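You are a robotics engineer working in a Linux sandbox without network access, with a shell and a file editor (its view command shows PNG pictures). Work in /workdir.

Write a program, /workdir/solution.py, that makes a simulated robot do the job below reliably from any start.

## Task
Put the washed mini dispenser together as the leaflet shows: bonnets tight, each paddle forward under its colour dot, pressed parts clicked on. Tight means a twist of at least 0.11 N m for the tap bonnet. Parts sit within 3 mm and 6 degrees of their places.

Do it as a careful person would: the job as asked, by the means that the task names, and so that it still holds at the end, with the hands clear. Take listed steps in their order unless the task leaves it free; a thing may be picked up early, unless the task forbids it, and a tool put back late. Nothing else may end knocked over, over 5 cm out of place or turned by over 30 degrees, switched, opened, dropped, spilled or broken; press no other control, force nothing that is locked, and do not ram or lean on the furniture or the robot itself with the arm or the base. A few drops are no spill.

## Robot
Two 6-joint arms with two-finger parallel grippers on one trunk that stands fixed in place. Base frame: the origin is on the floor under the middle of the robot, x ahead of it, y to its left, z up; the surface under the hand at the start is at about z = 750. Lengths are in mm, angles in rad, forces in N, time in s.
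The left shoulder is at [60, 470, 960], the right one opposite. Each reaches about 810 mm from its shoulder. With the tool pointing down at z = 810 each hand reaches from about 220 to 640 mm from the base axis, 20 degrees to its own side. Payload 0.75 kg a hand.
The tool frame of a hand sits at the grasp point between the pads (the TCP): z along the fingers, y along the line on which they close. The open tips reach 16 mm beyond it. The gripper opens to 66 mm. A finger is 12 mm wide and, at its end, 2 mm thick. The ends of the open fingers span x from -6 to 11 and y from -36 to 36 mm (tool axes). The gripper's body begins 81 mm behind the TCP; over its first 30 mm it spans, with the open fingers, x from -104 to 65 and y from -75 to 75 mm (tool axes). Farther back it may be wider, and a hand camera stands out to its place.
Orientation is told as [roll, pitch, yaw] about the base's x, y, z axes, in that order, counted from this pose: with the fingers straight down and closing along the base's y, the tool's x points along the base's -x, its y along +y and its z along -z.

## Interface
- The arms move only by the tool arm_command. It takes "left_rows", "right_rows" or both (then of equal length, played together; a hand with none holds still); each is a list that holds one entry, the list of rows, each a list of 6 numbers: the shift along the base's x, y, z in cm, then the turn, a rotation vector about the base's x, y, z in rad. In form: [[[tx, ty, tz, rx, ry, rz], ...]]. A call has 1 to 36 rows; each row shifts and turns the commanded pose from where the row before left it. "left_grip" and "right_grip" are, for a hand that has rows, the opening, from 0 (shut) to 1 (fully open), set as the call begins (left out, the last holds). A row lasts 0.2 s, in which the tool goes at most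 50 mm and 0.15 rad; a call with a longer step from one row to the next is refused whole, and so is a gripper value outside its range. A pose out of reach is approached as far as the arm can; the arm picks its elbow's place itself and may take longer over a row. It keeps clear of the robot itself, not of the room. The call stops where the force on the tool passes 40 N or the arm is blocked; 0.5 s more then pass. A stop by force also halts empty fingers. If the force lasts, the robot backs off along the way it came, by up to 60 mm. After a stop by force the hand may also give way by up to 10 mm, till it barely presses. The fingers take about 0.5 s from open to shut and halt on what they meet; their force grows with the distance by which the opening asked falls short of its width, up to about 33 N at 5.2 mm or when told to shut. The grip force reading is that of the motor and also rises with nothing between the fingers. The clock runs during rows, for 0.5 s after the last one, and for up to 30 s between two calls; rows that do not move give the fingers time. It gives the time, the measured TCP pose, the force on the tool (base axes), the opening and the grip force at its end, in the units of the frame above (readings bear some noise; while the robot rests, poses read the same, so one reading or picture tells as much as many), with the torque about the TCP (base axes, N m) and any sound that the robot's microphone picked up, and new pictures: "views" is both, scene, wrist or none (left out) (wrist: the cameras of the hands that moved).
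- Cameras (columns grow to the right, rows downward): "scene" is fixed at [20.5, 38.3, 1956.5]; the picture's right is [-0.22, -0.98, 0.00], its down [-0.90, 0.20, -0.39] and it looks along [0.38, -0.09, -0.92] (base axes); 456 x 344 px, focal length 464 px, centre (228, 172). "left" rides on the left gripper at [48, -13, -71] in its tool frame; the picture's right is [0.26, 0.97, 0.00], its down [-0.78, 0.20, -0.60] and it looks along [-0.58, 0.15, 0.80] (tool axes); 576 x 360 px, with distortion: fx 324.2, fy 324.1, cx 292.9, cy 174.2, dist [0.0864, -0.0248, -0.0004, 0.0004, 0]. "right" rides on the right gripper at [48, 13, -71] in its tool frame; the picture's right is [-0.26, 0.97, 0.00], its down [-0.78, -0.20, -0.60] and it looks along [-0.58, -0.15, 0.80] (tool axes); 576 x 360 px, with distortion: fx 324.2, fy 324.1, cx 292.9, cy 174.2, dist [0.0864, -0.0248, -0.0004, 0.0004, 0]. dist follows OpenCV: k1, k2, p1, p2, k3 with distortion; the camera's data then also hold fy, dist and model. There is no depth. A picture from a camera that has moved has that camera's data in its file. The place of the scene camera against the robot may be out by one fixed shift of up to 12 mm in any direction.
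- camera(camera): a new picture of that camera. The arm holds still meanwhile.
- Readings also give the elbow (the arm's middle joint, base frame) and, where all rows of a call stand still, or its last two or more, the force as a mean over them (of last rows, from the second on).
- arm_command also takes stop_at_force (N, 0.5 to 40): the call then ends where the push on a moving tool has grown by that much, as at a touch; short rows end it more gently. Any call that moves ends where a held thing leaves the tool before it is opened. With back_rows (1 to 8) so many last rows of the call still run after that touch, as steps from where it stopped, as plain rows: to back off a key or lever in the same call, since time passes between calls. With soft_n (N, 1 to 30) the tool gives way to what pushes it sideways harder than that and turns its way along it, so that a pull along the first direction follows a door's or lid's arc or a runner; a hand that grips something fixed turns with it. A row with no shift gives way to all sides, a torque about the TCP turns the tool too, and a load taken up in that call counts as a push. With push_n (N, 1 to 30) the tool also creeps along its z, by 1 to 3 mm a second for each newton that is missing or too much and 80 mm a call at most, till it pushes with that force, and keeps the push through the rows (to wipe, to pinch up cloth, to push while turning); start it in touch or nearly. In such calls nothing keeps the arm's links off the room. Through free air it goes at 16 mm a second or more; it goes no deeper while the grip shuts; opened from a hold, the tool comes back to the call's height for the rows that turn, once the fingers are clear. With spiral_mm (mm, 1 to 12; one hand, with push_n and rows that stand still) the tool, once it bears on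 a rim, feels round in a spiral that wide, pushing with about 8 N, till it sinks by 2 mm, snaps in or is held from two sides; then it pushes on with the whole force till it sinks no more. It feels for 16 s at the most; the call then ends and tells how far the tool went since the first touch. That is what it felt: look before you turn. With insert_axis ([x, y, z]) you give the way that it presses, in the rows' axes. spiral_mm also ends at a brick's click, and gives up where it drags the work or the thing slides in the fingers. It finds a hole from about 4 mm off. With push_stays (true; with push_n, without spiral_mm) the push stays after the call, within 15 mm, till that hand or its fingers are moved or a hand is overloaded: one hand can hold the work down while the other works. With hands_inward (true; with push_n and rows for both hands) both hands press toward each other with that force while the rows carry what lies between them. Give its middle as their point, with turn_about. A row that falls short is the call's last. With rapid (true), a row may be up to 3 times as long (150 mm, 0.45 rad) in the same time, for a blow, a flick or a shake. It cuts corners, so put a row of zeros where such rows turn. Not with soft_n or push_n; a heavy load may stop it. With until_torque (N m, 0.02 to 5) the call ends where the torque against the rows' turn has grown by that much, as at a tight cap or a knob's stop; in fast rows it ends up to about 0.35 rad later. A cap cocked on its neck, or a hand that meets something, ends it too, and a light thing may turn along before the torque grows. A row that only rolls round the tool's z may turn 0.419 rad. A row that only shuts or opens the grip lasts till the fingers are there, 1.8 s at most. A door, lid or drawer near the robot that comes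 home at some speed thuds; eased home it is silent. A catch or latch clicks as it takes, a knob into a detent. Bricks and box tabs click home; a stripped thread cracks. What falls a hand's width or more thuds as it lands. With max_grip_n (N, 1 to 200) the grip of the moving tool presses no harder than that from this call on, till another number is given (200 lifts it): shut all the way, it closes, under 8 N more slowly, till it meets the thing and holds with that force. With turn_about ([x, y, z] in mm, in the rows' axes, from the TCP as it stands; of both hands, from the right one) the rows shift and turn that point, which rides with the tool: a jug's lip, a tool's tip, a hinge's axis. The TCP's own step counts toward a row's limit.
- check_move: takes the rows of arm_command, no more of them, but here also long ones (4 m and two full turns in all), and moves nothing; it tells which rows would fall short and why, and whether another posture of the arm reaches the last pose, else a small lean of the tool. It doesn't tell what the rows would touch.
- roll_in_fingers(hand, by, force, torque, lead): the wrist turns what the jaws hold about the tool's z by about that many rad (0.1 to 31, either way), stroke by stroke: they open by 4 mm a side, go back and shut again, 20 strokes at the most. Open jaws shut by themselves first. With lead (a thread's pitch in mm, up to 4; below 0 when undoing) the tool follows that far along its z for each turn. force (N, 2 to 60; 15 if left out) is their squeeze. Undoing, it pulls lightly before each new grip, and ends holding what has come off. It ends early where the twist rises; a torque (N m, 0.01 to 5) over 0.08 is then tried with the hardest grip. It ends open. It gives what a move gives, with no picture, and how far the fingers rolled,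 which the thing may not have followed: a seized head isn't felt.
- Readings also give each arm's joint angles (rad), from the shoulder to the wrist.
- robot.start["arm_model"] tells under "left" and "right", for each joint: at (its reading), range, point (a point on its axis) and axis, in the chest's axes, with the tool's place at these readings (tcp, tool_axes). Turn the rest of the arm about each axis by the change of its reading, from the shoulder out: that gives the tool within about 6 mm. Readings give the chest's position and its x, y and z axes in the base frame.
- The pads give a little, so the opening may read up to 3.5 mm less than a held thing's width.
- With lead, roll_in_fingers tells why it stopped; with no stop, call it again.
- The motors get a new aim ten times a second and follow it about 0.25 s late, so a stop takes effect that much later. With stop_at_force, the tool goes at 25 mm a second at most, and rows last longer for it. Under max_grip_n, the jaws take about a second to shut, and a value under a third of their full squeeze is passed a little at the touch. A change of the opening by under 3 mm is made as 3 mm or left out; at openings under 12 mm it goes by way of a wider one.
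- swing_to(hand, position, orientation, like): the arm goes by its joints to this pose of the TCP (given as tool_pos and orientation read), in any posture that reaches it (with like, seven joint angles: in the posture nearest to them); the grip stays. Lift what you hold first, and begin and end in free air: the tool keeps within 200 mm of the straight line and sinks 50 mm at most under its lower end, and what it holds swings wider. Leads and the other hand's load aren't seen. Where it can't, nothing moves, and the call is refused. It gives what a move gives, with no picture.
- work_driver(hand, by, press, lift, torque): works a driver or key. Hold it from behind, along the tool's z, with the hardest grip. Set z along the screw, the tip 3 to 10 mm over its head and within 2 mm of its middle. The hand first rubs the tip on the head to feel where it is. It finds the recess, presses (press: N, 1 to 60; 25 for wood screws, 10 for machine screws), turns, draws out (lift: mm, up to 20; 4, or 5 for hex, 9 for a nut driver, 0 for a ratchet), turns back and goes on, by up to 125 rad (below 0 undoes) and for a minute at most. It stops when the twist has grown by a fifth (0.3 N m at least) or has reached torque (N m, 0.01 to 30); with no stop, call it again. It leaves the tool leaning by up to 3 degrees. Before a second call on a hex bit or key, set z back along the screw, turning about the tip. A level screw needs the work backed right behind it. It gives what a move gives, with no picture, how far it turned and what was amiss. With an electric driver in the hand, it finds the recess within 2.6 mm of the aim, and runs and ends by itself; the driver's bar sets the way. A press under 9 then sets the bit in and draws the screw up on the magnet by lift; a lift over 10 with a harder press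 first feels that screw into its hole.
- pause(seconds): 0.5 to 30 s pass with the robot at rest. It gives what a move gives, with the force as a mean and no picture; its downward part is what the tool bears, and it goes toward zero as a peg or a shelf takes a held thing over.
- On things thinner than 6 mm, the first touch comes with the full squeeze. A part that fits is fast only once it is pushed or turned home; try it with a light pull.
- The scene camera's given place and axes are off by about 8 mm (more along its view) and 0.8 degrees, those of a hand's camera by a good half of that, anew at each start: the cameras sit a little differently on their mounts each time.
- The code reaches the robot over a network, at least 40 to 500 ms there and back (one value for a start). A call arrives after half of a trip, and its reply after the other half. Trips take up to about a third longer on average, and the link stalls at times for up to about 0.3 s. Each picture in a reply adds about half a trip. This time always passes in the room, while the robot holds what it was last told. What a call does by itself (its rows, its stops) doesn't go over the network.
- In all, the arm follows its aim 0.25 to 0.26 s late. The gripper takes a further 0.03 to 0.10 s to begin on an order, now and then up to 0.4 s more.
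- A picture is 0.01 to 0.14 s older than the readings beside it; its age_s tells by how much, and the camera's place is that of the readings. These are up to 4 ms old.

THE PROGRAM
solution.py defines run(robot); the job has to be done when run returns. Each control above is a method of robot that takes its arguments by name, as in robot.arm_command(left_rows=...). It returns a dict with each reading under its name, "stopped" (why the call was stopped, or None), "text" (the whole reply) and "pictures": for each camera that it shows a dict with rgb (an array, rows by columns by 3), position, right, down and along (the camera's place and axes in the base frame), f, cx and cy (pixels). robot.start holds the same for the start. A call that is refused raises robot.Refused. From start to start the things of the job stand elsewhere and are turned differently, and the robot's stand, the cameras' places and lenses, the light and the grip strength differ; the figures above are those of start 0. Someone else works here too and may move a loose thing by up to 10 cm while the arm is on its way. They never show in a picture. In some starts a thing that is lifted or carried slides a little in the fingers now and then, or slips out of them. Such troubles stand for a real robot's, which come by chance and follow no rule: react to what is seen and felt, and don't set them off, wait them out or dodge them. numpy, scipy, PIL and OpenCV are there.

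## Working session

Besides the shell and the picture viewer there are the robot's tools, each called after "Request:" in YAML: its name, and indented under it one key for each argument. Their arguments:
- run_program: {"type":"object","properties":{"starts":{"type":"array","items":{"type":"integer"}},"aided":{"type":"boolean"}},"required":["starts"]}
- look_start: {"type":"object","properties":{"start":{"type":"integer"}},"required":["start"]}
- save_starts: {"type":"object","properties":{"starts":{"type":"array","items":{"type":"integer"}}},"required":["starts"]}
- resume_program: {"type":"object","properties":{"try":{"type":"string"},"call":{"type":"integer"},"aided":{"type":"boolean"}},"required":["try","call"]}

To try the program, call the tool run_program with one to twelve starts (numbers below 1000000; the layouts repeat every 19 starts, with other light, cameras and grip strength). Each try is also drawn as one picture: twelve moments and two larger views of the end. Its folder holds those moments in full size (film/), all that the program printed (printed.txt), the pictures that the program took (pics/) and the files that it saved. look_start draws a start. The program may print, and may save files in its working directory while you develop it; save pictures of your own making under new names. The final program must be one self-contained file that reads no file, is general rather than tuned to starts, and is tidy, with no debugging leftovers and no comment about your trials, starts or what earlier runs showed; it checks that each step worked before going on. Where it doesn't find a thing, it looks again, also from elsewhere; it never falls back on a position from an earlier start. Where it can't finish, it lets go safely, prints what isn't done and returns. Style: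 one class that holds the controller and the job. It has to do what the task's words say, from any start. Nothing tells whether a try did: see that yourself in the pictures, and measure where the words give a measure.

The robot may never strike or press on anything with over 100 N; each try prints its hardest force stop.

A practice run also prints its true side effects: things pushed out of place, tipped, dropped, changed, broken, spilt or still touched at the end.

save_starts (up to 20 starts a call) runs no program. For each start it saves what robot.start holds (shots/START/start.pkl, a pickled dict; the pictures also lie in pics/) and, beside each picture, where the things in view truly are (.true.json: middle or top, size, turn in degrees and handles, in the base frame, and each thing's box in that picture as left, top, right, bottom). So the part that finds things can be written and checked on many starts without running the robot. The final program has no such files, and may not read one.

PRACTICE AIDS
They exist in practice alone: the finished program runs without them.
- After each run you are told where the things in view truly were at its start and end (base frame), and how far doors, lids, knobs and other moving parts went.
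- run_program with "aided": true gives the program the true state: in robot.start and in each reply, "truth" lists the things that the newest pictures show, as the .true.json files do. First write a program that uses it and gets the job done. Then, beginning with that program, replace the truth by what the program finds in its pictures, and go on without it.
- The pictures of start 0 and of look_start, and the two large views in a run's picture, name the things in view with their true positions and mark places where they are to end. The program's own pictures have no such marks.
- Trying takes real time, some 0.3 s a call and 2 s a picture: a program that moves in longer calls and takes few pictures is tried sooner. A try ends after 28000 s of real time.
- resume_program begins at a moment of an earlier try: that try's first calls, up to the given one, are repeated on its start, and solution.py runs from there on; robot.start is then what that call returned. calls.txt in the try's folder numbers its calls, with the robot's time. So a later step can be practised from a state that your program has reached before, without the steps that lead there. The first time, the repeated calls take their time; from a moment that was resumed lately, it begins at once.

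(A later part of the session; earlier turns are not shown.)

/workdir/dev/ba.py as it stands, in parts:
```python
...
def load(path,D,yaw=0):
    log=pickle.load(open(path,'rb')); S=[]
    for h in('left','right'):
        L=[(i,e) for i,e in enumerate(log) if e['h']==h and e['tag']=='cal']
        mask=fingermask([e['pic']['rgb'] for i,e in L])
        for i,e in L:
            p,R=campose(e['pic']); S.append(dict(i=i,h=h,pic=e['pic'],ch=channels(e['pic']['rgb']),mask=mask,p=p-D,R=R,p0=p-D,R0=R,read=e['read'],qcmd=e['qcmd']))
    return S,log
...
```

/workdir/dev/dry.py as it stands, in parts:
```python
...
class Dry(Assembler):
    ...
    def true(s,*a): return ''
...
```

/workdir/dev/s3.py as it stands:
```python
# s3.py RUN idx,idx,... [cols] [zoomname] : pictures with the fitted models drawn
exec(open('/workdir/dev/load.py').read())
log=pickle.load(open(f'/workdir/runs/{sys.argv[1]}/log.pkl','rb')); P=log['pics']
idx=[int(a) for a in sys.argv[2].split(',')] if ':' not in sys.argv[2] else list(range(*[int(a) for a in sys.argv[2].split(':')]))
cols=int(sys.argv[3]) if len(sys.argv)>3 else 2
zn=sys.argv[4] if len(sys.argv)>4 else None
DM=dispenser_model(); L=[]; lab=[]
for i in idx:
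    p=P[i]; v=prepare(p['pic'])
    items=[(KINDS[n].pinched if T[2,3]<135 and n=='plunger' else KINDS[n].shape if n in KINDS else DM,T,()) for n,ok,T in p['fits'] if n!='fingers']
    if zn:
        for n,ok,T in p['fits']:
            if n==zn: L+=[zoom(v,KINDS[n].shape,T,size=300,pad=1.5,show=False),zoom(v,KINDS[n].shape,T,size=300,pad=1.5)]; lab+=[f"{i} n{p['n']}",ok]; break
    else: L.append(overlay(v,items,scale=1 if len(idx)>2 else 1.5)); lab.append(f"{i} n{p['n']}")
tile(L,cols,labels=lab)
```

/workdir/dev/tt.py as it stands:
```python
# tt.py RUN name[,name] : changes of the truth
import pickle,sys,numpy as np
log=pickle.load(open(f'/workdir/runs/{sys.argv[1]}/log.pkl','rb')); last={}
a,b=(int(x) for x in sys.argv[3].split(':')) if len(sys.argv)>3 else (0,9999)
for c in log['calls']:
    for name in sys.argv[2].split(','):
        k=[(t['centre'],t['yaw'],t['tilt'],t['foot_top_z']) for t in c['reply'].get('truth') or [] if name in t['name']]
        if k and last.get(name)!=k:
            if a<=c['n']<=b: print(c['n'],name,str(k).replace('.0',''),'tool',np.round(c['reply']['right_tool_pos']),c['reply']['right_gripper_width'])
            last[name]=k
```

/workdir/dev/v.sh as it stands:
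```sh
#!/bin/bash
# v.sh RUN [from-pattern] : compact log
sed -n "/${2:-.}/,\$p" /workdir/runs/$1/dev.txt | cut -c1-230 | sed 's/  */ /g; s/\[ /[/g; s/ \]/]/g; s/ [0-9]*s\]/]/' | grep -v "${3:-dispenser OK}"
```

```bash
cd /workdir; python3 dev/tt.py 032_start106 "grille,pan,mini disp" 225:345 | sed 's/, (\[8[0-9][0-9].*\])\] tool/] tool/' | cut -c1-150; python3 dev/s3.py 032_start106 59,60,61,62,63,64,65,68,74 3
```

```text
229 pan [([362, -91, 770], -90, 0, [758, 782])] tool [324. -92. 785.] 0.0
240 grille [([436, -379, 804], -92, 1, [797, 812])] tool [ 426. -379.  820.] 6.8
241 grille [([436, -379, 805], -92, 1, [797, 812])] tool [ 426. -379.  821.] 6.8
242 grille [([274, -88, 915], 90, 0, [907, 923])] tool [285. -88. 932.] 6.8
243 grille [([278, -25, 777], 91, 0, [770, 784])] tool [289. -25. 794.] 6.8
244 grille [([292, -34, 760], 90, 1, [753, 768])] tool [303. -34. 777.] 6.8
245 grille [([293, -32, 757], 90, 0, [750, 764])] tool [304. -33. 774.] 6.8
246 grille [([293, -32, 757], 90, 1, [750, 764])] tool [304. -33. 774.] 6.8
247 grille [([294, -32, 757], 90, 0, [750, 764])] tool [304. -33. 774.] 22.0
248 grille [([293, -38, 757], 89, 0, [750, 764])] tool [299. -45. 780.] 22.0
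248 pan [([360, -96, 771], -89, 0, [759, 783])] tool [299. -45. 780.] 22.0
248 mini disp [([450, -93, 870], -89, 0, [750, 990])] tool [299. -45. 780.] 22.0
249 pan [([360, -96, 772], -89, 1, [760, 784])] tool [300. -44. 781.] 65.7
249 mini disp [([450, -93, 871], -89, 1, [750, 991])] tool [300. -44. 781.] 65.7
250 pan [([360, -97, 770], -88, 0, [758, 782])] tool [260. -42. 831.] 65.7
250 mini disp [([449, -93, 870], -88, 0, [750, 989])] tool [260. -42. 831.] 65.7
255 grille [([293, -37, 757], 90, 0, [750, 764])] tool [277. -39. 772.] 23.9
256 grille [([293, -36, 757], 90, 0, [750, 764])] tool [277. -39. 772.] 23.9
257 grille [([294, -38, 757], 89, 0, [750, 764])] tool [278. -39. 772.] 6.8
258 grille [([293, -41, 792], 88, 2, [784, 800])] tool [277. -42. 807.] 6.8
259 grille [([293, -41, 793], 88, 2, [784, 801])] tool [277. -42. 807.] 6.8
260 grille [([358, -94, 815], 87, 3, [805, 825])] tool [341. -94. 829.] 6.8
262 grille [([360, -93, 803], 88, 3, [793, 813])] tool [343. -93. 817.] 6.8
263 grille [([359, -91, 797], 88, 3, [788, 806])] tool [342. -92. 811.] 6.8
264 grille [([359, -91, 797], 88, 3, [787, 806])] tool [342. -92. 811.] 6.8
265 grille [([359, -92, 796], 90, 3, [786, 807])] tool [342. -92. 811.] 6.8
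266 grille [([358, -93, 794], 90, 3, [783, 805])] tool [341. -94. 809.] 6.8
267 grille [([358, -93, 793], 90, 3, [782, 804])] tool [341. -94. 808.] 6.8
268 grille [([358, -93, 793], 90, 3, [782, 803])] tool [341. -94. 807.] 6.8
269 grille [([357, -93, 793], 90, 3, [782, 803])] tool [340. -94. 807.] 6.8
270 grille [([357, -93, 792], 90, 3, [782, 803])] tool [340. -94. 807.] 6.8
271 grille [([358, -92, 790], 90, 2, [782, 798])] tool [342. -93. 804.] 6.8
273 grille [([359, -91, 790], 90, 2, [782, 798])] tool [342. -92. 804.] 6.8
273 pan [([360, -96, 770], -88, 0, [758, 782])] tool [342. -92. 804.] 6.8
274 grille [([360, -91, 788], 91, 3, [777, 798])] tool [343. -93. 802.] 7.1
275 grille [([359, -92, 787], 90, 3, [777, 798])] tool [342. -93. 802.] 7.1
275 pan [([359, -97, 770], -88, 0, [758, 782])] tool [342. -93. 802.] 7.1
276 grille [([358, -92, 786], 90, 4, [774, 798])] tool [342. -94. 800.] 7.1
276 pan [([359, -97, 770], -89, 0, [758, 782])] tool [342. -94. 800.] 7.1
277 grille [([358, -92, 786], 89, 4, [774, 798])] tool [341. -94. 800.] 7.1
277 pan [([358, -97, 770], -89, 0, [758, 782])] tool [341. -94. 800.] 7.1
278 grille [([359, -92, 779], 90, 8, [762, 796])] tool [341. -94. 800.] 21.1
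286 pan [([358, -96, 770], -89, 0, [758, 782])] tool [343. -94. 796.] 7.8
287 grille [([359, -93, 815], 89, 4, [803, 827])] tool [343. -95. 831.] 6.8
287 pan [([358, -96, 770], -90, 0, [758, 782])] tool [343. -95. 831.] 6.8
288 grille [([359, -93, 815], 89, 4, [804, 827])] tool [343. -95. 832.] 6.8
289 grille [([359, -92, 813], 91, 2, [805, 822])] tool [343. -94. 830.] 6.8
290 grille [([359, -92, 813], 91, 2, [805, 821])] tool [343. -94. 830.] 6.8
291 grille [([359, -92, 798], 91, 1, [791, 806])] tool [343. -93. 815.] 6.8
292 grille [([359, -92, 794], 91, 1, [786, 802])] tool [343. -93. 811.] 6.8
294 grille [([359, -90, 792], 91, 1, [784, 799])] tool [343. -92. 809.] 6.8
295 grille [([360, -90, 789], 91, 1, [781, 797])] tool [344. -92. 806.] 6.8
296 pan [([358, -96, 770], -89, 0, [758, 782])] tool [344. -92. 806.] 6.8
297 grille [([360, -89, 789], 91, 1, [781, 797])] tool [344. -91. 806.] 6.8
298 grille [([361, -89, 789], 92, 1, [781, 797])] tool [345. -91. 806.] 6.8
299 grille [([361, -90, 789], 91, 2, [781, 797])] tool [345. -92. 805.] 6.8
300 grille [([360, -91, 789], 91, 2, [780, 797])] tool [344. -92. 805.] 6.8
302 grille [([360, -88, 789], 92, 2, [780, 798])] tool [344. -89. 805.] 6.8
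302 pan [([358, -95, 770], -89, 0, [758, 782])] tool [344. -89. 805.] 6.8
303 grille [([361, -87, 789], 92, 2, [780, 798])] tool [345. -89. 805.] 6.8
303 pan [([359, -95, 770], -89, 0, [758, 782])] tool [345. -89. 805.] 6.8
304 grille [([361, -88, 789], 92, 2, [780, 798])] tool [345. -89. 805.] 6.8
305 grille [([361, -88, 789], 92, 3, [779, 798])] tool [345. -90. 805.] 6.8
306 grille [([361, -88, 789], 92, 3, [780, 799])] tool [345. -90. 805.] 6.8
307 grille [([292, -34, 776], 90, 2, [768, 784])] tool [276. -35. 792.] 6.8
308 grille [([293, -32, 762], 90, 1, [754, 771])] tool [277. -34. 779.] 6.8
309 grille [([292, -33, 757], 91, 1, [750, 765])] tool [277. -34. 774.] 6.8
311 grille [([293, -33, 757], 91, 0, [750, 764])] tool [277. -34. 774.] 22.0
319 grille [([293, -34, 759], 91, 4, [750, 768])] tool [276. -35. 773.] 6.8
320 grille [([293, -33, 795], 90, 6, [785, 805])] tool [276. -34. 808.] 6.8
322 grille [([357, -93, 813], 90, 2, [805, 821])] tool [341. -94. 828.] 6.8
323 grille [([357, -93, 813], 90, 2, [805, 822])] tool [341. -94. 828.] 6.8
324 grille [([356, -93, 799], 90, 1, [791, 806])] tool [340. -95. 814.] 6.8
325 grille [([357, -93, 793], 91, 1, [785, 801])] tool [341. -94. 808.] 6.8
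326 grille [([357, -93, 793], 91, 1, [785, 800])] tool [341. -94. 808.] 6.8
327 grille [([355, -92, 791], 91, 1, [783, 799])] tool [339. -93. 806.] 6.8
328 grille [([355, -92, 791], 91, 1, [783, 800])] tool [339. -94. 806.] 6.8
329 grille [([356, -92, 791], 91, 1, [783, 800])] tool [340. -94. 806.] 6.8
330 grille [([357, -91, 787], 91, 2, [778, 797])] tool [342. -93. 802.] 7.1
331 grille [([357, -91, 787], 91, 2, [777, 796])] tool [342. -93. 802.] 7.1
332 grille [([357, -91, 786], 91, 2, [776, 796])] tool [341. -92. 801.] 7.1
333 grille [([357, -91, 784], 91, 4, [772, 796])] tool [342. -92. 799.] 7.1
333 pan [([358, -95, 770], -89, 0, [758, 782])] tool [342. -92. 799.] 7.1
334 grille [([358, -91, 784], 91, 4, [772, 796])] tool [342. -92. 799.] 7.1
335 grille [([358, -91, 779], 91, 8, [762, 796])] tool [342. -92. 800.] 21.1
343 grille [([358, -92, 779], 92, 8, [762, 796])] tool [345. -94. 796.] 7.8
343 pan [([358, -96, 770], -88, 0, [758, 782])] tool [345. -94. 796.] 7.8
344 grille [([358, -94, 813], 90, 3, [803, 824])] tool [345. -96. 830.] 7.1
344 pan [([359, -97, 770], -89, 0, [758, 782])] tool [345. -96. 830.] 7.1
345 grille [([358, -94, 814], 90, 3, [803, 824])] tool [345. -96. 830.] 7.1
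```

```bash
cd /workdir; dev/v.sh 032_start101 "STEP 12" "dispenser OK\|route\|NO None\|^.[0-9]*. spot" | cut -c1-200 | head -70; python3 dev/tt.py 032_start101 "paddle" 500:900 | grep -v "^$" | cut -c1-220 | head -30
```

```text
[613] STEP 12 red paddle
[613] plan right red paddle lean 21 here -5.9 there 1.7 q [0.84 0.72 0.83 -0.01 1.19 0.21]
[613] plan right red paddle lean 28 here 0.9 there 2.2 q [0.9 0.67 0.96 -0.24 1.07 0.69]
[613] plan right red paddle lean 38 here 2.0 there 1.5 q [1. 0.7 0.96 -0.55 1.13 1.21]
[613] plan right red paddle lean 28 here 1.2 there -0.0 q [0.95 0.8 0.73 -0.36 1.31 1.05]
[613] plan right red paddle lean 21 here 1.0 there 0.5 q [0.88 0.78 0.73 -0.14 1.29 0.61]
[613] plan left red paddle None
[613] plan right red paddle lean 8 here -2.3 there 3.9 q [0.92 0.89 1.11 0.04 0.96 0.1]
[615] pic 136 right red paddle OK share 0.92 n 151 surprise 1.9 step [0.09 -0.84 0.06 -0.05 0.05 -0.23]
[619] at grasp [-1.07 3.68 -2.73 -0.18 -0.13 -0.05]
[620] width 1.0 16.7
[624] pic 137 right blue paddle OK share 0.93 n 106 surprise 0.7 step [-0.09 -0.1 -0.39 0.04 -0.02 -0.08]
[624] pic 137 right red paddle OK share 0.94 n 98 surprise 0.9 step [-0.06 0.26 -0.53 1.33 0.78 0.63]
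[624] plan right red paddle lean 31 here -4.6 there 3.6 q [0.78 0.58 1.13 0.21 0.87 -0.27]
[626] pic 138 right red paddle OK share 0.96 n 137 surprise 2.6 step [-1.54 -0.01 1.22 -0.43 -1.12 -1.67]
[630] at grasp [-2.28 2.33 -4.89 -0.77 -0.3 0.28]
[631] width 0.0 23.7
[635] pic 139 right blue paddle OK share 0.93 n 111 surprise 0.9 step [-0.22 0.41 -0.27 -0. -0.04 -0.05]
[635] pic 139 right red paddle OK share 0.90 n 98 surprise 1.1 step [-0.24 0.45 -0.67 1.78 0.22 0.48]
[635] plan right red paddle lean 31 here -3.8 there 3.6 q [0.78 0.58 1.13 0.21 0.87 -0.27]
[637] pic 140 right red paddle OK share 0.97 n 136 surprise 3.2 step [-2.27 -0.37 1.42 -0.88 -1.03 -1.88]
[641] at grasp [-2.44 1.27 -5.48 -0.87 0.25 0.79]
[642] >> stopped in row 1 (right hand): the force on the tool passed its limit at 40 N (the readings are from after the stop); the commanded pose is now the measured one
[642] width 19.0 0.1
[644] pic 141 right red paddle NO share 0.05 n 176 surprise 1.8 step [0.35 1.49 0.85 0.19 -0.14 0.62]
[644] pic 141 right red paddle NO share 0.04 n 180 surprise 1.4 step [0.3 1.71 1.11 -1.56 0.55 0.99]
[644] pic 141 right red paddle NO share 0.12 n 187 surprise 2.0 step [-0.99 5.38 -7.2 11.8 -4.19 -3.8]
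[644] spin merit -inf
[644] spin merit 3.602846019643551
[646] pic 142 right red paddle NO share 0.12 n 184 surprise 3.8 step [0.1 2.21 0.17 0.5 -0.59 4.31]
[646] pic 142 right red paddle NO share 0.16 n 186 surprise 3.5 step [-0.4 2.88 -2.42 1.39 -3.14 2.77]
[646] pic 142 right red paddle NO share 0.22 n 197 surprise 3.2 step [-0.01 2.95 -8.8 9.73 -7.29 3.82]
[647] spin merit -inf
[647] spin merit 3.603729686323108
[649] pic 143 right red paddle NO share 0.15 n 178 surprise 1.5 step [0.64 0.98 0.49 0.43 -0.31 -0.06]
[649] pic 143 right red paddle NO share 0.18 n 187 surprise 3.5 step [1.51 5.18 -1.29 0.79 -1.51 2.1]
[649] pic 143 right red paddle NO share 0.19 n 202 surprise 3.0 step [2.13 3.62 -7.8 10.53 -4.71 6.08]
[650] spin merit -inf
[650] spin merit 3.60468522634692
[652] pic 144 right red paddle NO share 0.15 n 177 surprise 1.3 step [0.7 0.33 0.34 0.07 -0.29 -0.11]
[652] pic 144 right red paddle NO share 0.19 n 184 surprise 3.2 step [1.52 4.5 -1.01 0.56 -1.7 1.9]
[652] pic 144 right red paddle NO share 0.20 n 202 surprise 3.0 step [2.15 2.95 -7.28 9.93 -4.61 6.29]
[653] spin merit -inf
[653] spin merit 3.602264584535995
[655] pic 145 right red paddle NO share 0.15 n 176 surprise 1.9 step [0.95 1.1 0.67 0.4 -0.13 -0.11]
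[655] pic 145 right red paddle NO share 0.19 n 185 surprise 3.8 step [1.83 5.53 -1.1 1.22 -0.86 1.87]
[655] pic 145 right red paddle NO share 0.19 n 198 surprise 2.6 step [2.35 4.8 -6.37 7.52 -3.36 4.82]
[656] spin merit -inf
[656] FAILED 12Traceback (most recent call last):
  File "/workdir/dev/tt.py", line 7, in <module>
    k=[(t['centre'],t['yaw'],t['tilt'],t['foot_top_z']) for t in c['reply'].get('truth') or [] if name in t['name']]
                    ~^^^^^^^
KeyError: 'yaw'
```

```bash
cd /workdir; sed -i "s/t\['yaw'\],t\['tilt'\],t\['foot_top_z'\]/t.get('yaw'),t.get('tilt'),t.get('foot_top_z')/" dev/tt.py; python3 dev/tt.py 032_start101 "red" 500:645 | cut -c1-220 | head -30; python3 dev/s3.py 032_start101 136,137,138,140,141 3; python3 - <<'E'
import pickle,numpy as np
np.set_printoptions(precision=2,suppress=True,linewidth=200)
log=pickle.load(open('/workdir/runs/032_start101/log.pkl','rb'))
for c in log['calls']:
    if 613<c['n']<645: r=c['reply']; print(c['n'],np.round(r['right_tool_pos']),r['right_contact_force'],r['right_gripper_width'],np.array(r['right_joint angles']))
E
```

```text
617 red [([486, -389, 764], -87, 2, [754, 775])] tool [ 507. -393.  787.] 33.8
618 red [([486, -389, 764], -87, 2, [753, 775])] tool [ 508. -393.  787.] 34.1
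619 red [([487, -389, 764], -87, 2, [753, 775])] tool [ 508. -393.  787.] 34.1
620 red [([493, -390, 770], -87, 14, [753, 787])] tool [ 511. -392.  794.] 1.0
621 red [([490, -388, 764], -86, 1, [754, 775])] tool [ 509. -392.  787.] 33.0
622 red [([490, -389, 764], -86, 0, [754, 774])] tool [ 511. -398.  824.] 33.0
629 red [([491, -388, 764], -86, 1, [754, 774])] tool [ 513. -404.  789.] 33.3
630 red [([491, -388, 764], -86, 0, [754, 774])] tool [ 513. -404.  789.] 33.3
631 red [([495, -388, 764], -80, 0, [754, 774])] tool [ 515. -404.  793.] 0.0
632 red [([495, -388, 764], -80, 1, [754, 774])] tool [ 514. -403.  788.] 33.0
633 red [([495, -388, 764], -80, 0, [754, 774])] tool [ 512. -411.  823.] 33.0
639 red [([495, -388, 764], -80, 1, [754, 774])] tool [ 519. -400.  791.] 33.0
640 red [([495, -388, 764], -80, 0, [754, 774])] tool [ 519. -400.  790.] 33.3
641 red [([495, -388, 764], -80, 1, [754, 774])] tool [ 519. -400.  790.] 33.3
642 red [([500, -390, 764], -80, 0, [754, 774])] tool [ 521. -400.  795.] 19.0
614 [ 509. -398.  829.] [10.9, 1.0, -4.3] 65.5 [ 0.09  0.47  0.    1.73  0.2   0.84 -1.03]
615 [ 509. -398.  829.] [10.1, 1.5, -2.7] 65.5 [ 0.09  0.47  0.    1.73  0.2   0.84 -1.03]
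616 [ 508. -394.  800.] [1.4, 0.3, 3.4] 33.5 [ 0.1   0.52  0.    1.76  0.21  0.75 -1.04]
617 [ 507. -393.  787.] [-9.4, -1.9, 6.9] 33.8 [ 0.1   0.55  0.    1.76  0.22  0.73 -1.05]
618 [ 508. -393.  787.] [-12.0, -2.8, 8.9] 34.1 [ 0.1   0.55  0.    1.76  0.22  0.73 -1.05]
619 [ 508. -393.  787.] [-9.1, -1.9, 9.6] 34.1 [ 0.1   0.55  0.    1.75  0.22  0.73 -1.05]
620 [ 511. -392.  794.] [-6.7, -0.8, 12.2] 1.0 [ 0.11  0.54  0.    1.75  0.22  0.73 -1.05]
621 [ 509. -392.  787.] [-5.6, 0.2, 6.7] 33.0 [ 0.11  0.55  0.    1.75  0.21  0.73 -1.04]
622 [ 511. -398.  824.] [-1.4, 0.0, -5.0] 33.0 [ 0.1   0.48  0.    1.73  0.2   0.83 -1.03]
623 [ 435. -397.  912.] [8.7, 1.4, -2.3] 33.0 [ 0.17  0.16  0.    1.87  0.04  1.07 -0.33]
624 [ 435. -397.  912.] [8.4, 1.8, -2.0] 33.0 [ 0.17  0.16  0.    1.88  0.04  1.07 -0.33]
625 [ 503. -419.  826.] [2.1, 0.7, 3.1] 66.0 [-0.1   0.43  0.    1.93  0.83  0.7  -1.74]
626 [ 503. -419.  826.] [2.0, 0.0, 3.9] 66.0 [-0.1   0.43  0.    1.93  0.83  0.7  -1.74]
627 [ 513. -404.  802.] [-7.7, 0.2, 3.3] 33.0 [-0.07  0.51  0.    1.9   0.92  0.66 -1.81]
628 [ 513. -404.  790.] [-8.9, -0.3, 8.0] 33.3 [-0.07  0.54  0.    1.9   0.93  0.64 -1.81]
629 [ 513. -404.  789.] [-6.5, -2.6, 12.1] 33.3 [-0.07  0.54  0.    1.9   0.93  0.64 -1.81]
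630 [ 513. -404.  789.] [-5.4, -2.2, 10.9] 33.3 [-0.07  0.54  0.    1.9   0.93  0.64 -1.81]
631 [ 515. -404.  793.] [-8.5, -2.2, 16.1] 0.0 [-0.07  0.53  0.    1.9   0.93  0.65 -1.81]
632 [ 514. -403.  788.] [-1.5, -1.2, 6.8] 33.0 [-0.07  0.54  0.    1.9   0.93  0.64 -1.81]
633 [ 512. -411.  823.] [4.7, 0.4, -6.4] 33.0 [-0.09  0.46  0.    1.9   0.85  0.7  -1.73]
634 [ 441. -392.  914.] [3.6, 0.5, -4.4] 33.0 [ 0.18  0.17  0.    1.85  0.05  1.07 -0.33]
635 [ 441. -392.  914.] [3.9, -0.3, -5.4] 33.0 [ 0.18  0.17  0.    1.85  0.05  1.07 -0.33]
636 [ 509. -413.  826.] [-0.8, 1.0, 1.7] 66.0 [-0.1   0.46  0.    1.87  0.81  0.77 -1.79]
637 [ 509. -414.  826.] [-0.4, 0.3, 2.8] 66.0 [-0.1   0.46  0.    1.87  0.81  0.77 -1.79]
638 [ 518. -400.  800.] [-8.2, 0.6, 3.6] 33.0 [-0.07  0.54  0.    1.84  0.87  0.73 -1.85]
639 [ 519. -400.  791.] [-1.7, -1.8, 7.9] 33.0 [-0.06  0.56  0.    1.84  0.89  0.7  -1.86]
640 [ 519. -400.  790.] [-6.3, -0.7, 10.8] 33.3 [-0.07  0.57  0.    1.84  0.89  0.7  -1.86]
641 [ 519. -400.  790.] [-5.4, -2.4, 12.0] 33.3 [-0.07  0.57  0.    1.84  0.9   0.7  -1.86]
642 [ 521. -400.  795.] [1.2, -0.5, 2.5] 19.0 [-0.07  0.56  0.    1.84  0.89  0.7  -1.86]
643 [ 518. -398.  824.] [7.8, 0.8, -5.8] 19.0 [-0.08  0.5   0.    1.84  0.89  0.79 -1.85]
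644 [ 518. -398.  824.] [8.0, -0.2, -4.9] 19.0 [-0.08  0.5   0.    1.84  0.89  0.79 -1.85]
```

View /workdir/tmp/a.png

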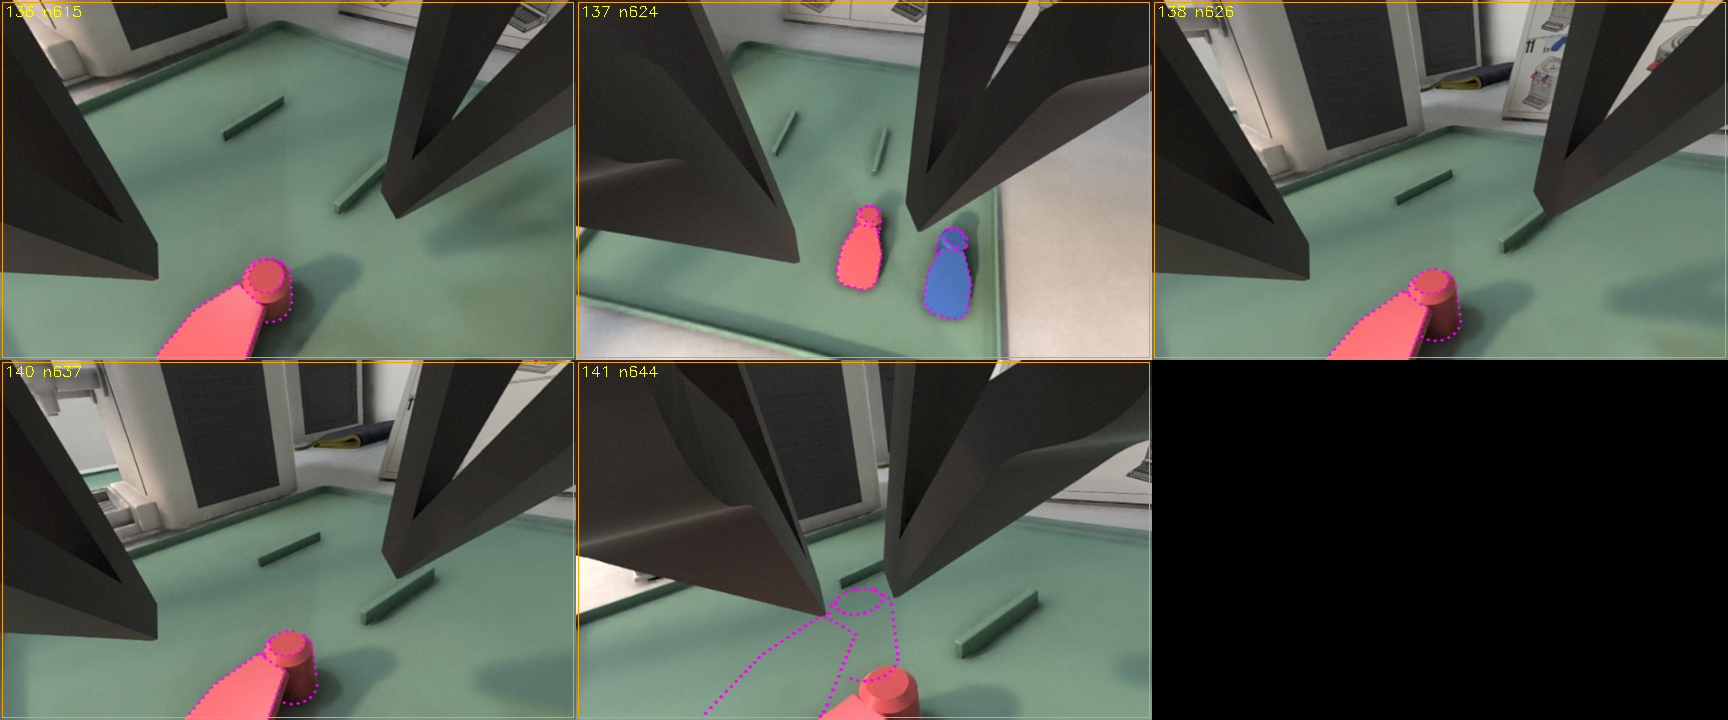

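```bash
cd /workdir; cat > dev/dist.py <<'E'
# dist.py RUN... : things that moved away from the hands; slips
import pickle,sys,numpy as np
for run in sys.argv[1:]:
    log=pickle.load(open(f'/workdir/runs/{run}/log.pkl','rb')); last={}; print('==',run,len(log['calls']))
    prev=None
    for c in log['calls']:
        r=c['reply']; tools=[np.array(r[h+'_tool_pos']) for h in('left','right')]
        by={}
        for t in r.get('truth') or []: by.setdefault(t['name'],[]).append(t)
        for name,L in by.items():
            for t in L:
                p=np.array(t['centre']); old=last.setdefault(name,[])
                d=[np.linalg.norm(p-o[0]) for o in old]
                near=min(np.linalg.norm(p-x) for x in tools)
                if old and min(d)>6 and near>60 and p[0]<750 and abs(p[1])<600 and not (len(old)<2 and name in('tap spring','tap plunger','tap bonnet','parts tray')):
                    o=old[int(np.argmin(d))]; print(c['n'],name,o[0],'(at',o[1],') ->',p,'tilt',t.get('tilt'),'yaw',t.get('yaw'),'hand %.0f'%near)
                if old and min(d)<=6: old[int(np.argmin(d))]=(p,c['n'])
                else: old.append((p,c['n']))
        for l in r['text'].split('\n'):
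            if 'stopped' in l or 'heard' in l and 'click' not in l and 'snap' not in l: print(c['n'],l[:160])
E
python3 dev/dist.py 032_start10{0,1,2,3,4,5,6,7} 2>&1 | cut -c1-200 | head -120
```

```text
== 032_start100 421
405 leaflet [ 670. -497.  883.] (at 315 ) -> [ 706. -510.  883.] tilt 0 yaw -95.0 hand 106
407 leaflet [ 706. -510.  883.] (at 406 ) -> [ 724. -516.  883.] tilt 0 yaw -97.0 hand 129
== 032_start101 656
34 mini dispenser [600. -40. 870.] (at 33 ) -> [532. -75. 870.] tilt 0 yaw -92.0 hand 120
254 mini dispenser [600. -40. 870.] (at 33 ) -> [574. -54. 872.] tilt 1 yaw -93.0 hand 116
254 bottle collar [573. -77. 964.] (at 253 ) -> [616. -58. 965.] tilt 1 yaw -4.0 hand 145
254 tank baffle [573. -77. 928.] (at 74 ) -> [616. -57. 919.] tilt 1 yaw -54.0 hand 141
254 bottle spike [573. -77. 968.] (at 253 ) -> [616. -58. 969.] tilt 1 yaw -159.0 hand 146
254 air filter [ 630. -155.  990.] (at 253 ) -> [ 672. -136.  990.] tilt 1 yaw -165.0 hand 204
642 stopped in row 1 (right hand): the force on the tool passed its limit at 40 N (the readings are from after the stop); the commanded pose is now the measured one
== 032_start102 190
== 032_start103 299
44 mini dispenser [550.  10. 870.] (at 43 ) -> [489. -16. 870.] tilt 0 yaw -88.0 hand 121
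244 mini dispenser [550.  10. 870.] (at 43 ) -> [519.   1. 873.] tilt 2 yaw -92.0 hand 117
244 bottle collar [529. -15. 964.] (at 243 ) -> [561.  -1. 966.] tilt 2 yaw -141.0 hand 146
244 tank baffle [531. -15. 930.] (at 106 ) -> [561.   0. 920.] tilt 2 yaw 97.0 hand 142
244 bottle spike [529. -15. 968.] (at 243 ) -> [561.  -1. 969.] tilt 2 yaw -98.0 hand 147
244 air filter [591. -90. 990.] (at 243 ) -> [620. -78. 990.] tilt 2 yaw -18.0 hand 208
== 032_start104 194
182 drip pan [ 525. -368.  766.] (at 181 ) -> [ 514. -303.  766.] tilt 0 yaw -88.0 hand 90
== 032_start105 169
== 032_start106 403
73 bottle collar [348. 163. 778.] (at 72 ) -> [401. 208. 778.] tilt 0 yaw -92.0 hand 100
== 032_start107 625
34 mini dispenser [557.  -5. 870.] (at 33 ) -> [491. -43. 870.] tilt 0 yaw -89.0 hand 116
216 mini dispenser [557.  -5. 870.] (at 33 ) -> [533. -18. 871.] tilt 1 yaw -90.0 hand 113
216 bottle collar [533. -41. 964.] (at 215 ) -> [573. -20. 965.] tilt 1 yaw -155.0 hand 145
216 tank baffle [532. -41. 928.] (at 74 ) -> [574. -18. 918.] tilt 1 yaw 70.0 hand 139
216 bottle spike [533. -41. 968.] (at 215 ) -> [573. -20. 968.] tilt 1 yaw -155.0 hand 146
216 air filter [ 595. -116.  998.] (at 204 ) -> [634. -95. 990.] tilt 1 yaw -165.0 hand 206
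450 tap bonnet [ 455. -282.  767.] (at 449 ) -> [ 520. -281.  767.] tilt 0 yaw -96.0 hand 91
563 mini dispenser [525. -28. 870.] (at 562 ) -> [523. -32. 876.] tilt 4 yaw -86.0 hand 125
563 bottle collar [565. -25. 964.] (at 562 ) -> [568. -29. 968.] tilt 4 yaw -151.0 hand 141
563 tap plunger [431.  11. 926.] (at 562 ) -> [433.   9. 938.] tilt 4 yaw -157.0 hand 99
563 drip pan [436. -35. 770.] (at 562 ) -> [428. -37. 782.] tilt 4 yaw -86.0 hand 178
563 drip grille [437. -35. 783.] (at 562 ) -> [429. -37. 795.] tilt 4 yaw -86.0 hand 166
563 air filter [632. -95. 990.] (at 562 ) -> [ 636. -100.  990.] tilt 4 yaw -160.0 hand 199
563 tap bonnet [431.  12. 923.] (at 562 ) -> [433.  10. 935.] tilt 4 yaw 170.0 hand 100
565 bottle collar [565. -25. 964.] (at 562 ) -> [560. -29. 966.] tilt 2 yaw -151.0 hand 141
565 tap plunger [431.  11. 926.] (at 562 ) -> [426.  11. 932.] tilt 2 yaw -157.0 hand 99
565 drip pan [427. -37. 783.] (at 564 ) -> [425. -35. 776.] tilt 2 yaw -87.0 hand 179
565 drip grille [429. -37. 796.] (at 564 ) -> [427. -35. 789.] tilt 2 yaw -87.0 hand 167
565 tank baffle [566. -29. 922.] (at 564 ) -> [560. -29. 920.] tilt 2 yaw 74.0 hand 142
565 bottle spike [568. -29. 972.] (at 564 ) -> [560. -29. 970.] tilt 2 yaw -151.0 hand 141
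565 air filter [632. -95. 990.] (at 562 ) -> [ 626. -101.  990.] tilt 2 yaw -161.0 hand 198
565 tap bonnet [431.  12. 923.] (at 562 ) -> [426.  11. 929.] tilt 2 yaw 169.0 hand 100
568 tap plunger [425.  11. 931.] (at 567 ) -> [421.  11. 926.] tilt 0 yaw -157.0 hand 98
568 tap bonnet [425.  11. 928.] (at 567 ) -> [421.  11. 923.] tilt 0 yaw 169.0 hand 99
574 mini dispenser [491. -43. 870.] (at 215 ) -> [481. -34. 870.] tilt 0 yaw -91.0 hand 147
574 bottle collar [533. -41. 964.] (at 215 ) -> [520. -35. 964.] tilt 0 yaw -157.0 hand 108
574 tap plunger [427. -84. 926.] (at 573 ) -> [390. -79. 926.] tilt 0 yaw 150.0 hand 82
574 tap plunger [421.  11. 926.] (at 573 ) -> [392.  16. 926.] tilt 0 yaw -164.0 hand 118
574 drip pan [420. -17. 770.] (at 248 ) -> [392. -30. 770.] tilt 0 yaw -91.0 hand 236
574 drip grille [426. -35. 783.] (at 573 ) -> [393. -30. 783.] tilt 0 yaw -91.0 hand 223
574 tank baffle [531. -42. 918.] (at 215 ) -> [522. -34. 918.] tilt 0 yaw 69.0 hand 133
574 bottle spike [533. -41. 968.] (at 215 ) -> [520. -35. 968.] tilt 0 yaw -157.0 hand 107
574 air filter [ 593. -116.  990.] (at 215 ) -> [ 580. -112.  990.] tilt 0 yaw -166.0 hand 162
574 tap bonnet [421.  11. 923.] (at 573 ) -> [392.  16. 923.] tilt 0 yaw 164.0 hand 120
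574 tap bonnet [427. -85. 923.] (at 573 ) -> [390. -80. 923.] tilt 0 yaw -106.0 hand 85
574 stopped in row 7 (right hand): the held thing left the tool; the commanded pose is now the measured one
584 mini dispenser [491. -43. 870.] (at 215 ) -> [503. -64. 870.] tilt 0 yaw -74.0 hand 128
584 bottle collar [533. -41. 964.] (at 215 ) -> [539. -52. 964.] tilt 0 yaw -140.0 hand 183
584 tap plunger [390. -79. 926.] (at 583 ) -> [403. -43. 926.] tilt 0 yaw -147.0 hand 96
584 drip pan [427. -37. 783.] (at 564 ) -> [417. -88. 770.] tilt 0 yaw -74.0 hand 123
584 drip grille [426. -35. 783.] (at 573 ) -> [418. -88. 783.] tilt 0 yaw -74.0 hand 111
584 tank baffle [531. -42. 918.] (at 215 ) -> [541. -53. 918.] tilt 0 yaw 86.0 hand 169
584 bottle spike [533. -41. 968.] (at 215 ) -> [539. -52. 968.] tilt 0 yaw -140.0 hand 185
584 air filter [ 619. -101.  990.] (at 573 ) -> [ 620. -109.  990.] tilt 0 yaw -148.0 hand 251
584 tap bonnet [390. -80. 923.] (at 583 ) -> [402. -43. 923.] tilt 0 yaw -178.0 hand 95
584 red paddle [ 425. -340.  764.] (at 583 ) -> [ 436. -375.  764.] tilt 0 yaw -87.0 hand 277
584 blue paddle [ 425. -400.  764.] (at 583 ) -> [ 439. -435.  764.] tilt 0 yaw -87.0 hand 332
584 parts tray [ 505. -287.  756.] (at 583 ) -> [ 513. -319.  756.] tilt 0 yaw -86.0 hand 258
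586 mini dispenser [503. -64. 870.] (at 585 ) -> [512. -90. 873.] tilt 2 yaw -60.0 hand 222
586 bottle collar [539. -52. 964.] (at 585 ) -> [548. -68. 966.] tilt 2 yaw -125.0 hand 249
586 tap plunger [ 429. -134.  926.] (at 585 ) -> [ 461. -176.  933.] tilt 2 yaw -179.0 hand 155
586 tap plunger [427. -84. 926.] (at 573 ) -> [413. -94. 933.] tilt 2 yaw -134.0 hand 249
586 drip pan [417. -88. 770.] (at 585 ) -> [ 432. -139.  777.] tilt 2 yaw -59.0 hand 236
586 drip grille [418. -88. 783.] (at 585 ) -> [ 433. -139.  790.] tilt 2 yaw -59.0 hand 228
586 tank baffle [541. -53. 918.] (at 585 ) -> [549. -69. 920.] tilt 2 yaw 101.0 hand 241
586 bottle spike [539. -52. 968.] (at 585 ) -> [549. -68. 970.] tilt 2 yaw -125.0 hand 250
586 tap bonnet [427. -85. 923.] (at 573 ) -> [412. -94. 930.] tilt 2 yaw -164.0 hand 249
586 tap bonnet [ 429. -135.  923.] (at 585 ) -> [ 460. -176.  930.] tilt 2 yaw -75.0 hand 155
586 red paddle [ 436. -375.  764.] (at 585 ) -> [ 445. -417.  764.] tilt 0 yaw -86.0 hand 198
586 blue paddle [ 439. -435.  764.] (at 585 ) -> [ 449. -476.  764.] tilt 0 yaw -85.0 hand 234
586 parts tray [ 513. -320.  756.] (at 585 ) -> [ 522. -360.  756.] tilt 0 yaw -85.0 hand 157
602 mini dispenser [512. -90. 873.] (at 601 ) -> [ 551. -137.  873.] tilt 2 yaw -35.0 hand 350
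602 bottle collar [548. -68. 966.] (at 601 ) -> [ 574. -101.  966.] tilt 2 yaw -100.0 hand 396
602 tap plunger [ 461. -176.  933.] (at 601 ) -> [ 539. -236.  933.] tilt 2 yaw -154.0 hand 254
602 drip pan [ 432. -139.  777.] (at 601 ) -> [ 498. -215.  777.] tilt 2 yaw -35.0 hand 287
602 drip grille [ 527. -287.  805.] (at 261 ) -> [ 499. -214.  790.] tilt 2 yaw -35.0 hand 283
602 tank baffle [549. -69. 920.] (at 601 ) -> [ 575. -102.  920.] tilt 2 yaw 125.0 hand 390
602 bottle spike [549. -68. 970.] (at 601 ) -> [ 574. -101.  970.] tilt 2 yaw -100.0 hand 397
602 air filter [ 641. -103.  990.] (at 601 ) -> [673. -95. 990.] tilt 2 yaw -110.0 hand 445
602 tap bonnet [ 460. -182.  930.] (at 602 ) -> [ 539. -237.  930.] tilt 2 yaw -50.0 hand 252
602 red paddle [ 445. -417.  764.] (at 601 ) -> [ 470. -475.  764.] tilt 0 yaw -92.0 hand 131
602 blue paddle [ 449. -476.  764.] (at 601 ) -> [ 467. -534.  764.] tilt 0 yaw -91.0 hand 144
602 parts tray [ 522. -360.  756.] (at 601 ) -> [ 551. -426.  756.] tilt 0 yaw -91.0 hand 173
```

```bash
cd /workdir; dev/v.sh 032_start100 "^.39[0-9] " "dispenser OK\|NO None" | cut -c1-200 | head -40; python3 - <<'E'
import pickle,numpy as np,json,glob
np.set_printoptions(precision=2,suppress=True,linewidth=200)
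log=pickle.load(open('/workdir/runs/032_start100/log.pkl','rb'))
for c in log['calls']:
    if 400<c['n']<410: r=c['reply']; print(c['n'],np.round(r['right_tool_pos']),np.round(r['left_tool_pos']),r['right_contact_force'],r['left_contact_force'],list(c['kw']),np.array(r['right_orientation']))
for c in log['calls'][300:403]:
    L=[t for t in c['reply'].get('truth') or [] if t['name'] in('leaflet','mini dispenser')]
    if len(L)==2: print(L); break
E
```

```text
[391] pic 94 right grille OK share 0.81 n 179 surprise 1.0 step [0.17 -0.14 -0.12 0.01 0.01 0.]
[391] pic 94 right spring OK share 0.78 n 49 surprise 1.4 step [-0. -0.17 0.44 -0.38 0.18 -0.05]
[391] pic 94 right spring OK share 0.90 n 49 surprise 1.3 step [-0.07 -0.08 -0.08 2.19 -0.54 -0.64]
[391] seen F [-0.6 -1.5 2.] w 13.2 q3 1.26 lag [0. 22. 0. 0. -2. -0.] part [0.13 -0.26 44. 1.41 -1.26 -0.04] Tz 0.02 <[375.0, -119.0, 965.0] yaw 150.0 tilt 4 z [955.0, 974.0]> 
[395] settled F [-2.2 -2.4 -1.9] w 13.2 q3 1.26 lag [0. 8. 2. -0. -6. 0.] part [-0.04 -0.36 40.95 1.86 -0.91 -0.03] Tz -0.02 <[375.0, -120.0, 961.0] yaw 150.0 tilt 4 z [952.0, 971.0]> 
[396] lower 8 0 0 F [-6.2 -6.2 -2.1] w 13.2 q3 1.26 lag [0. 20. -0. 0. 4. 0.] part [0.56 0.15 32.9 2.44 -0.44 -0.07] Tz -0.03 <[375.0, -119.0, 953.0] yaw 150.0 tilt 9 z [943.0, 963.0]> 
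[397] lower 8 0.0 0 F [-1.5 -2.1 2.5] w 13.2 q3 1.26 lag [-2. 23. 0. 0. 0. 0.] part [-0.23 0.73 26.27 3.06 0.07 0.02] Tz 0.03 <[375.0, -119.0, 947.0] yaw 150.0 tilt 9 z [936.0, 957.0]> 
[398] lower 8 0.0 0 F [1.8 1.9 5.2] w 13.2 q3 1.26 lag [0. 24. -2. -2. 3. 0.] part [0.09 0.12 19.47 3.48 0.64 -0.] Tz 0.04 <[375.0, -120.0, 940.0] yaw 150.0 tilt 9 z [930.0, 950.0]> 
[399] lower 8 0.0 0 F [0. 0.5 3.4] w 13.2 q3 1.26 lag [0. 25. -2. 2. 4. 0.] part [0.4 -0.2 13.14 3.86 1.09 -0.03] Tz 0.03 <[375.0, -119.0, 934.0] yaw 150.0 tilt 9 z [924.0, 944.0]> 
[400] lower 8 0.0 0 F [-3.5 -3.9 1.2] w 13.2 q3 1.26 lag [0. 21. 0. 0. -4. -2.] part [-0.57 -0.98 8.46 4.48 1.6 -0.17] Tz 0.04 <[375.0, -120.0, 929.0] yaw 150.0 tilt 8 z [919.0, 939.0]> 
[404] pic 95 right spike OK share 0.84 n 99 surprise 1.1 step [0.25 -0.01 0.01 -0.09 -0.03 -0.06]
[404] pic 95 right grille OK share 0.82 n 174 surprise 2.0 step [0.48 -0.24 -0.11 0.04 0.11 0.03]
[404] pic 95 right spring OK share 0.74 n 43 surprise 3.4 step [-0.18 -3.27 2.41 0.43 -4.94 -3.22]
[404] let go [-1.13 -0.24 4.35 3.76 4.53 -0.15] <[373.0, -119.0, 923.0] yaw 150.0 tilt 0 z [914.0, 932.0]>
[404] misfit spring [-1.13 -0.24 4.35 3.76 4.53 -0.15] <[373.0, -119.0, 923.0] yaw 150.0 tilt 0 z [914.0, 932.0]> <[468.0, -156.0, 870.0] yaw -84.0 tilt 0 z [750.0, 989.0]>
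[404] CHECKPOINT done 8 spring 404
[404] STEP 9 spring
[404] plan right spring lean 21 here 3.2 there 3.9 q [0.65 0.03 1.96 0.01 0.82 0.06]
[404] route 22 4 90 [20. 20.]
[406] pic 96 right spring OK share 0.68 n 56 surprise 1.6 step [-1.91 0.23 -1.62 0.16 -0.2 -0.24]
[410] at grasp [-0.48 -0.8 -1.72 0.22 -0.12 0.35]
[411] width 0.0 0.0
[413] route 1 2 30 [20. 20.]
[415] route 1 2 30 [20. 20.]
[417] pic 98 right spring OK share 0.76 n 25 surprise 0.9 step [-2.83 -1.27 -0.65 0.41 0.84 0.67]
[417] plan right spring lean 31 here -2.5 there 2.8 q [0.82 0.01 2.04 -0.49 0.77 1.07]
[417] route 1 2 32 [20. 0.54]
[419] pic 99 right spring NO share 0.36 n 58 surprise 2.6 step [-2.42 1.67 -1. 0.95 -1.19 -2.52]
[419] route 5 3 124 [-0.12 20.]
[421] pic 100 right spring OK share 0.82 n 28 surprise 1.0 step [0.29 -0.89 -0.94 0.11 1.43 1.07]
[421] plan right spring None
[421] spot spring (-175, 110, 0) 27
[421] plan right spring lean 0 here 3.5 there 3.9 q [0.65 0.25 1.61 0.03 1.31 0.05]
[421] plan left spring None
[421] plan right spring None
[421] plan right spring None
[421] spot spring (-175, 110, 0) 27
[421] plan right spring lean 0 here 3.5 there 3.9 q [0.65 0.25 1.61 0.03 1.31 0.05]
[421] plan left spring None
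[421] plan right spring None
401 [ 379. -126.  952.] [ 283.  459. 1083.] [8.3, 6.4, 2.2] [0.0, -0.4, 0.4] ['right_rows'] [-0.03  0.12 -0.29]
402 [ 379. -126.  952.] [ 283.  459. 1083.] [2.9, 1.6, -0.5] [-0.6, -0.1, -0.2] ['right_rows', 'right_grip'] [-0.03  0.12 -0.29]
403 [ 380. -126.  990.] [ 283.  459. 1083.] [-0.2, 1.0, -5.2] [0.1, -0.3, -1.1] ['right_rows'] [-0.03  0.11 -0.29]
404 [ 379. -126.  992.] [ 283.  459. 1083.] [-2.1, -0.2, -5.1] [0.2, 0.3, -0.2] ['views', 'right_rows', 'right_grip'] [-0.03  0.11 -0.29]
405 [ 626. -467.  828.] [ 283.  459. 1083.] [-5.0, 1.1, 5.9] [-0.5, -0.8, 0.1] ['right_rows', 'right_grip'] [ 0.02 -0.34 -0.56]
406 [ 626. -467.  828.] [ 283.  459. 1083.] [-3.8, 1.2, 4.4] [0.5, -0.2, 0.3] ['views', 'right_rows'] [ 0.02 -0.33 -0.56]
407 [ 636. -473.  799.] [ 283.  459. 1083.] [-1.7, -0.2, 2.5] [0.1, -0.7, 1.1] ['right_rows', 'right_grip'] [ 0.02 -0.34 -0.58]
408 [ 634. -474.  786.] [ 283.  459. 1083.] [-6.4, -0.7, 5.8] [-0.7, -1.0, 0.4] ['right_rows'] [ 0.02 -0.33 -0.58]
409 [ 634. -473.  784.] [ 283.  459. 1083.] [-8.0, -0.4, 6.9] [-1.0, 0.7, 0.1] ['right_rows'] [ 0.01 -0.33 -0.57]
[{'name': 'mini dispenser', 'centre': [468.0, -156.0, 870.0], 'size': [200.0, 251.0, 239.0], 'yaw': -84.0, 'tilt': 0, 'foot_top_z': [750.0, 989.0]}, {'name': 'leaflet', 'centre': [670.0, -497.0, 883.0], 'size': [420.0, 193.0, 265.0], 'yaw': -90.0, 'tilt': 0, 'foot_top_z': [750.0, 1015.0]}]
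```

```bash
cd /workdir; ls shots | head -50 | tr '\n' ' '; ls shots/5 shots/5/pics; python3 - <<'E'
import json,glob,numpy as np
np.set_printoptions(precision=0,suppress=True,linewidth=200)
for s in range(19):
    T={}
    for f in glob.glob(f'/workdir/shots/{s}/pics/*.true.json'):
        d=json.load(open(f)); d=d if isinstance(d,list) else d.get('things',d)
        for t in d: T.setdefault(t['name'],{})[tuple(t.get('centre') or t.get('top'))]=t
    D=list(T['mini dispenser'].values())[0]; a=np.radians(D['yaw']+90); R=np.array([[np.cos(a),np.sin(a)],[-np.sin(a),np.cos(a)]])
    out=f"{s} D {D['centre'][:2]} {D['yaw']+90} "
    for n in ('leaflet','parts tray'):
        for t in T.get(n,{}).values(): out+=f"| {n} {R@(np.array(t['centre'][:2])-D['centre'][:2])} yaw {t['yaw']-D['yaw']} "
    print(out)
print(list(T))
E
```

```text
0 1 10 11 12 13 14 15 16 17 18 2 200 201 202 203 204 205 206 207 208 209 210 211 212 213 214 215 216 217 218 219 3 4 5 6 7 8 9 shots/5:
pics
start.pkl

shots/5/pics:
000_left.json
000_left.png
000_left.true.json
000_right.json
000_right.png
000_right.true.json
000_scene.json
000_scene.png
000_scene.true.json
0 D [501.0, -90.0] 0.0 | parts tray [-46. 295.] yaw 0.0 
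1 D [564.0, -151.0] 4.0 | parts tray [-30. 307.] yaw -3.0 
2 D [471.0, 5.0] -2.0 | leaflet [ 264. -308.] yaw 1.0 | parts tray [ -44. -291.] yaw -2.0 | parts tray [-76. 298.] yaw 2.0 
3 D [466.0, -3.0] -4.0 | parts tray [ -41. -286.] yaw 4.0 
4 D [554.0, -144.0] 1.0 | parts tray [ -44. -277.] yaw 1.0 
5 D [468.0, -156.0] 6.0 
6 D [600.0, -40.0] 0.0 | parts tray [-45. 295.] yaw 0.0 
7 D [459.0, -53.0] 3.0 | parts tray [ -62. -281.] yaw -6.0 | parts tray [ -4. 311.] yaw 1.0 
8 D [551.0, 10.0] 0.0 | parts tray [ -46. -295.] yaw 0.0 
9 D [464.0, -97.0] -1.0 | parts tray [-65. 301.] yaw 2.0 
10 D [459.0, 1.0] 4.0 | parts tray [ -74. -281.] yaw -3.0 
11 D [451.0, -90.0] 0.0 | parts tray [ -36. -286.] yaw -2.0 
12 D [557.0, -5.0] 3.0 | parts tray [ -67. -277.] yaw -3.0 
13 D [510.0, -156.0] -3.0 | parts tray [ -40. -281.] yaw 3.0 
14 D [550.0, -90.0] 0.0 | parts tray [-45. 295.] yaw 0.0 
15 D [463.0, -161.0] 5.0 
16 D [451.0, -40.0] 0.0 | leaflet [ 253. -363.] yaw -1.0 | parts tray [ -40. -286.] yaw -1.0 | parts tray [-41. 295.] yaw 11.0 
17 D [466.0, 1.0] 1.0 | parts tray [ -61. -272.] yaw -3.0 
18 D [500.0, -40.0] 0.0 | parts tray [-42. 293.] yaw 3.0 | parts tray [ -49. -310.] yaw 5.0 
['mini dispenser', 'bottle collar', 'tap plunger', 'tap spring', 'drip pan', 'drip grille', 'tank baffle', 'bottle spike', 'air filter', 'tap bonnet', 'red paddle', 'blue paddle', 'parts tray']
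```

```bash
cd /workdir; grep -n "spring" runs/032_start100/dev.txt | head -12 | cut -c1-200; python3 dev/s3.py 032_start100 96,97,98,99,100 3
```

```text
17:[15 42s] pic 8 right spring OK share 0.84 n 25 surprise 3.4 step [-4.71 13.71  7.95  1.04 -0.88 -0.77]
18:[15 42s] pic 8 right spring OK share 0.88 n 25 surprise 0.7 step [-0.46  1.36  0.48  0.62 -0.82 -0.61]
27:[19 55s] pic 10 right spring NO share 0.06 n 16 surprise 0.4 step [-0.08  0.13 -0.1   0.07  0.04  0.07]
28:[19 55s] pic 10 right spring NO share 0.29 n 21 surprise 0.3 step [-0.05  0.    0.47  0.18  0.14  0.11]
30:[19 55s] pic 10 right spring OK share 0.90 n 41 surprise 1.1 step [-0.44 -0.8   0.74 -1.16 -1.   -0.72]
35:[21 60s] pic 11 right spring OK share 0.96 n 24 surprise 1.3 step [-0.67  0.18 -1.09 -0.18  0.53  0.35]
38:[23 65s] pic 12 right spring OK share 0.81 n 32 surprise 0.5 step [ 0.01  0.2  -0.43  0.2   0.68  0.49]
41:[25 71s] pic 13 right spring NO share 0.50 n 28 surprise 0.9 step [ 0.22 -0.35 -0.49  0.94  0.16  0.11]
42:[25 71s] pic 13 right spring OK share 0.72 n 25 surprise 1.0 step [0.11 1.12 0.65 0.02 1.61 1.17]
330:[227 795s] pic 58 right spring NO share 0.75 n 28 surprise 2.1 step [ 1.36 -0.13  3.34  0.18 -0.62 -0.57]
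372:[264 923s] pic 66 right spring OK share 0.84 n 44 surprise 0.6 step [-0.12 -0.03 -0.19  0.31  0.03  0.04]
424:[306 1054s] STEP 8 spring
```

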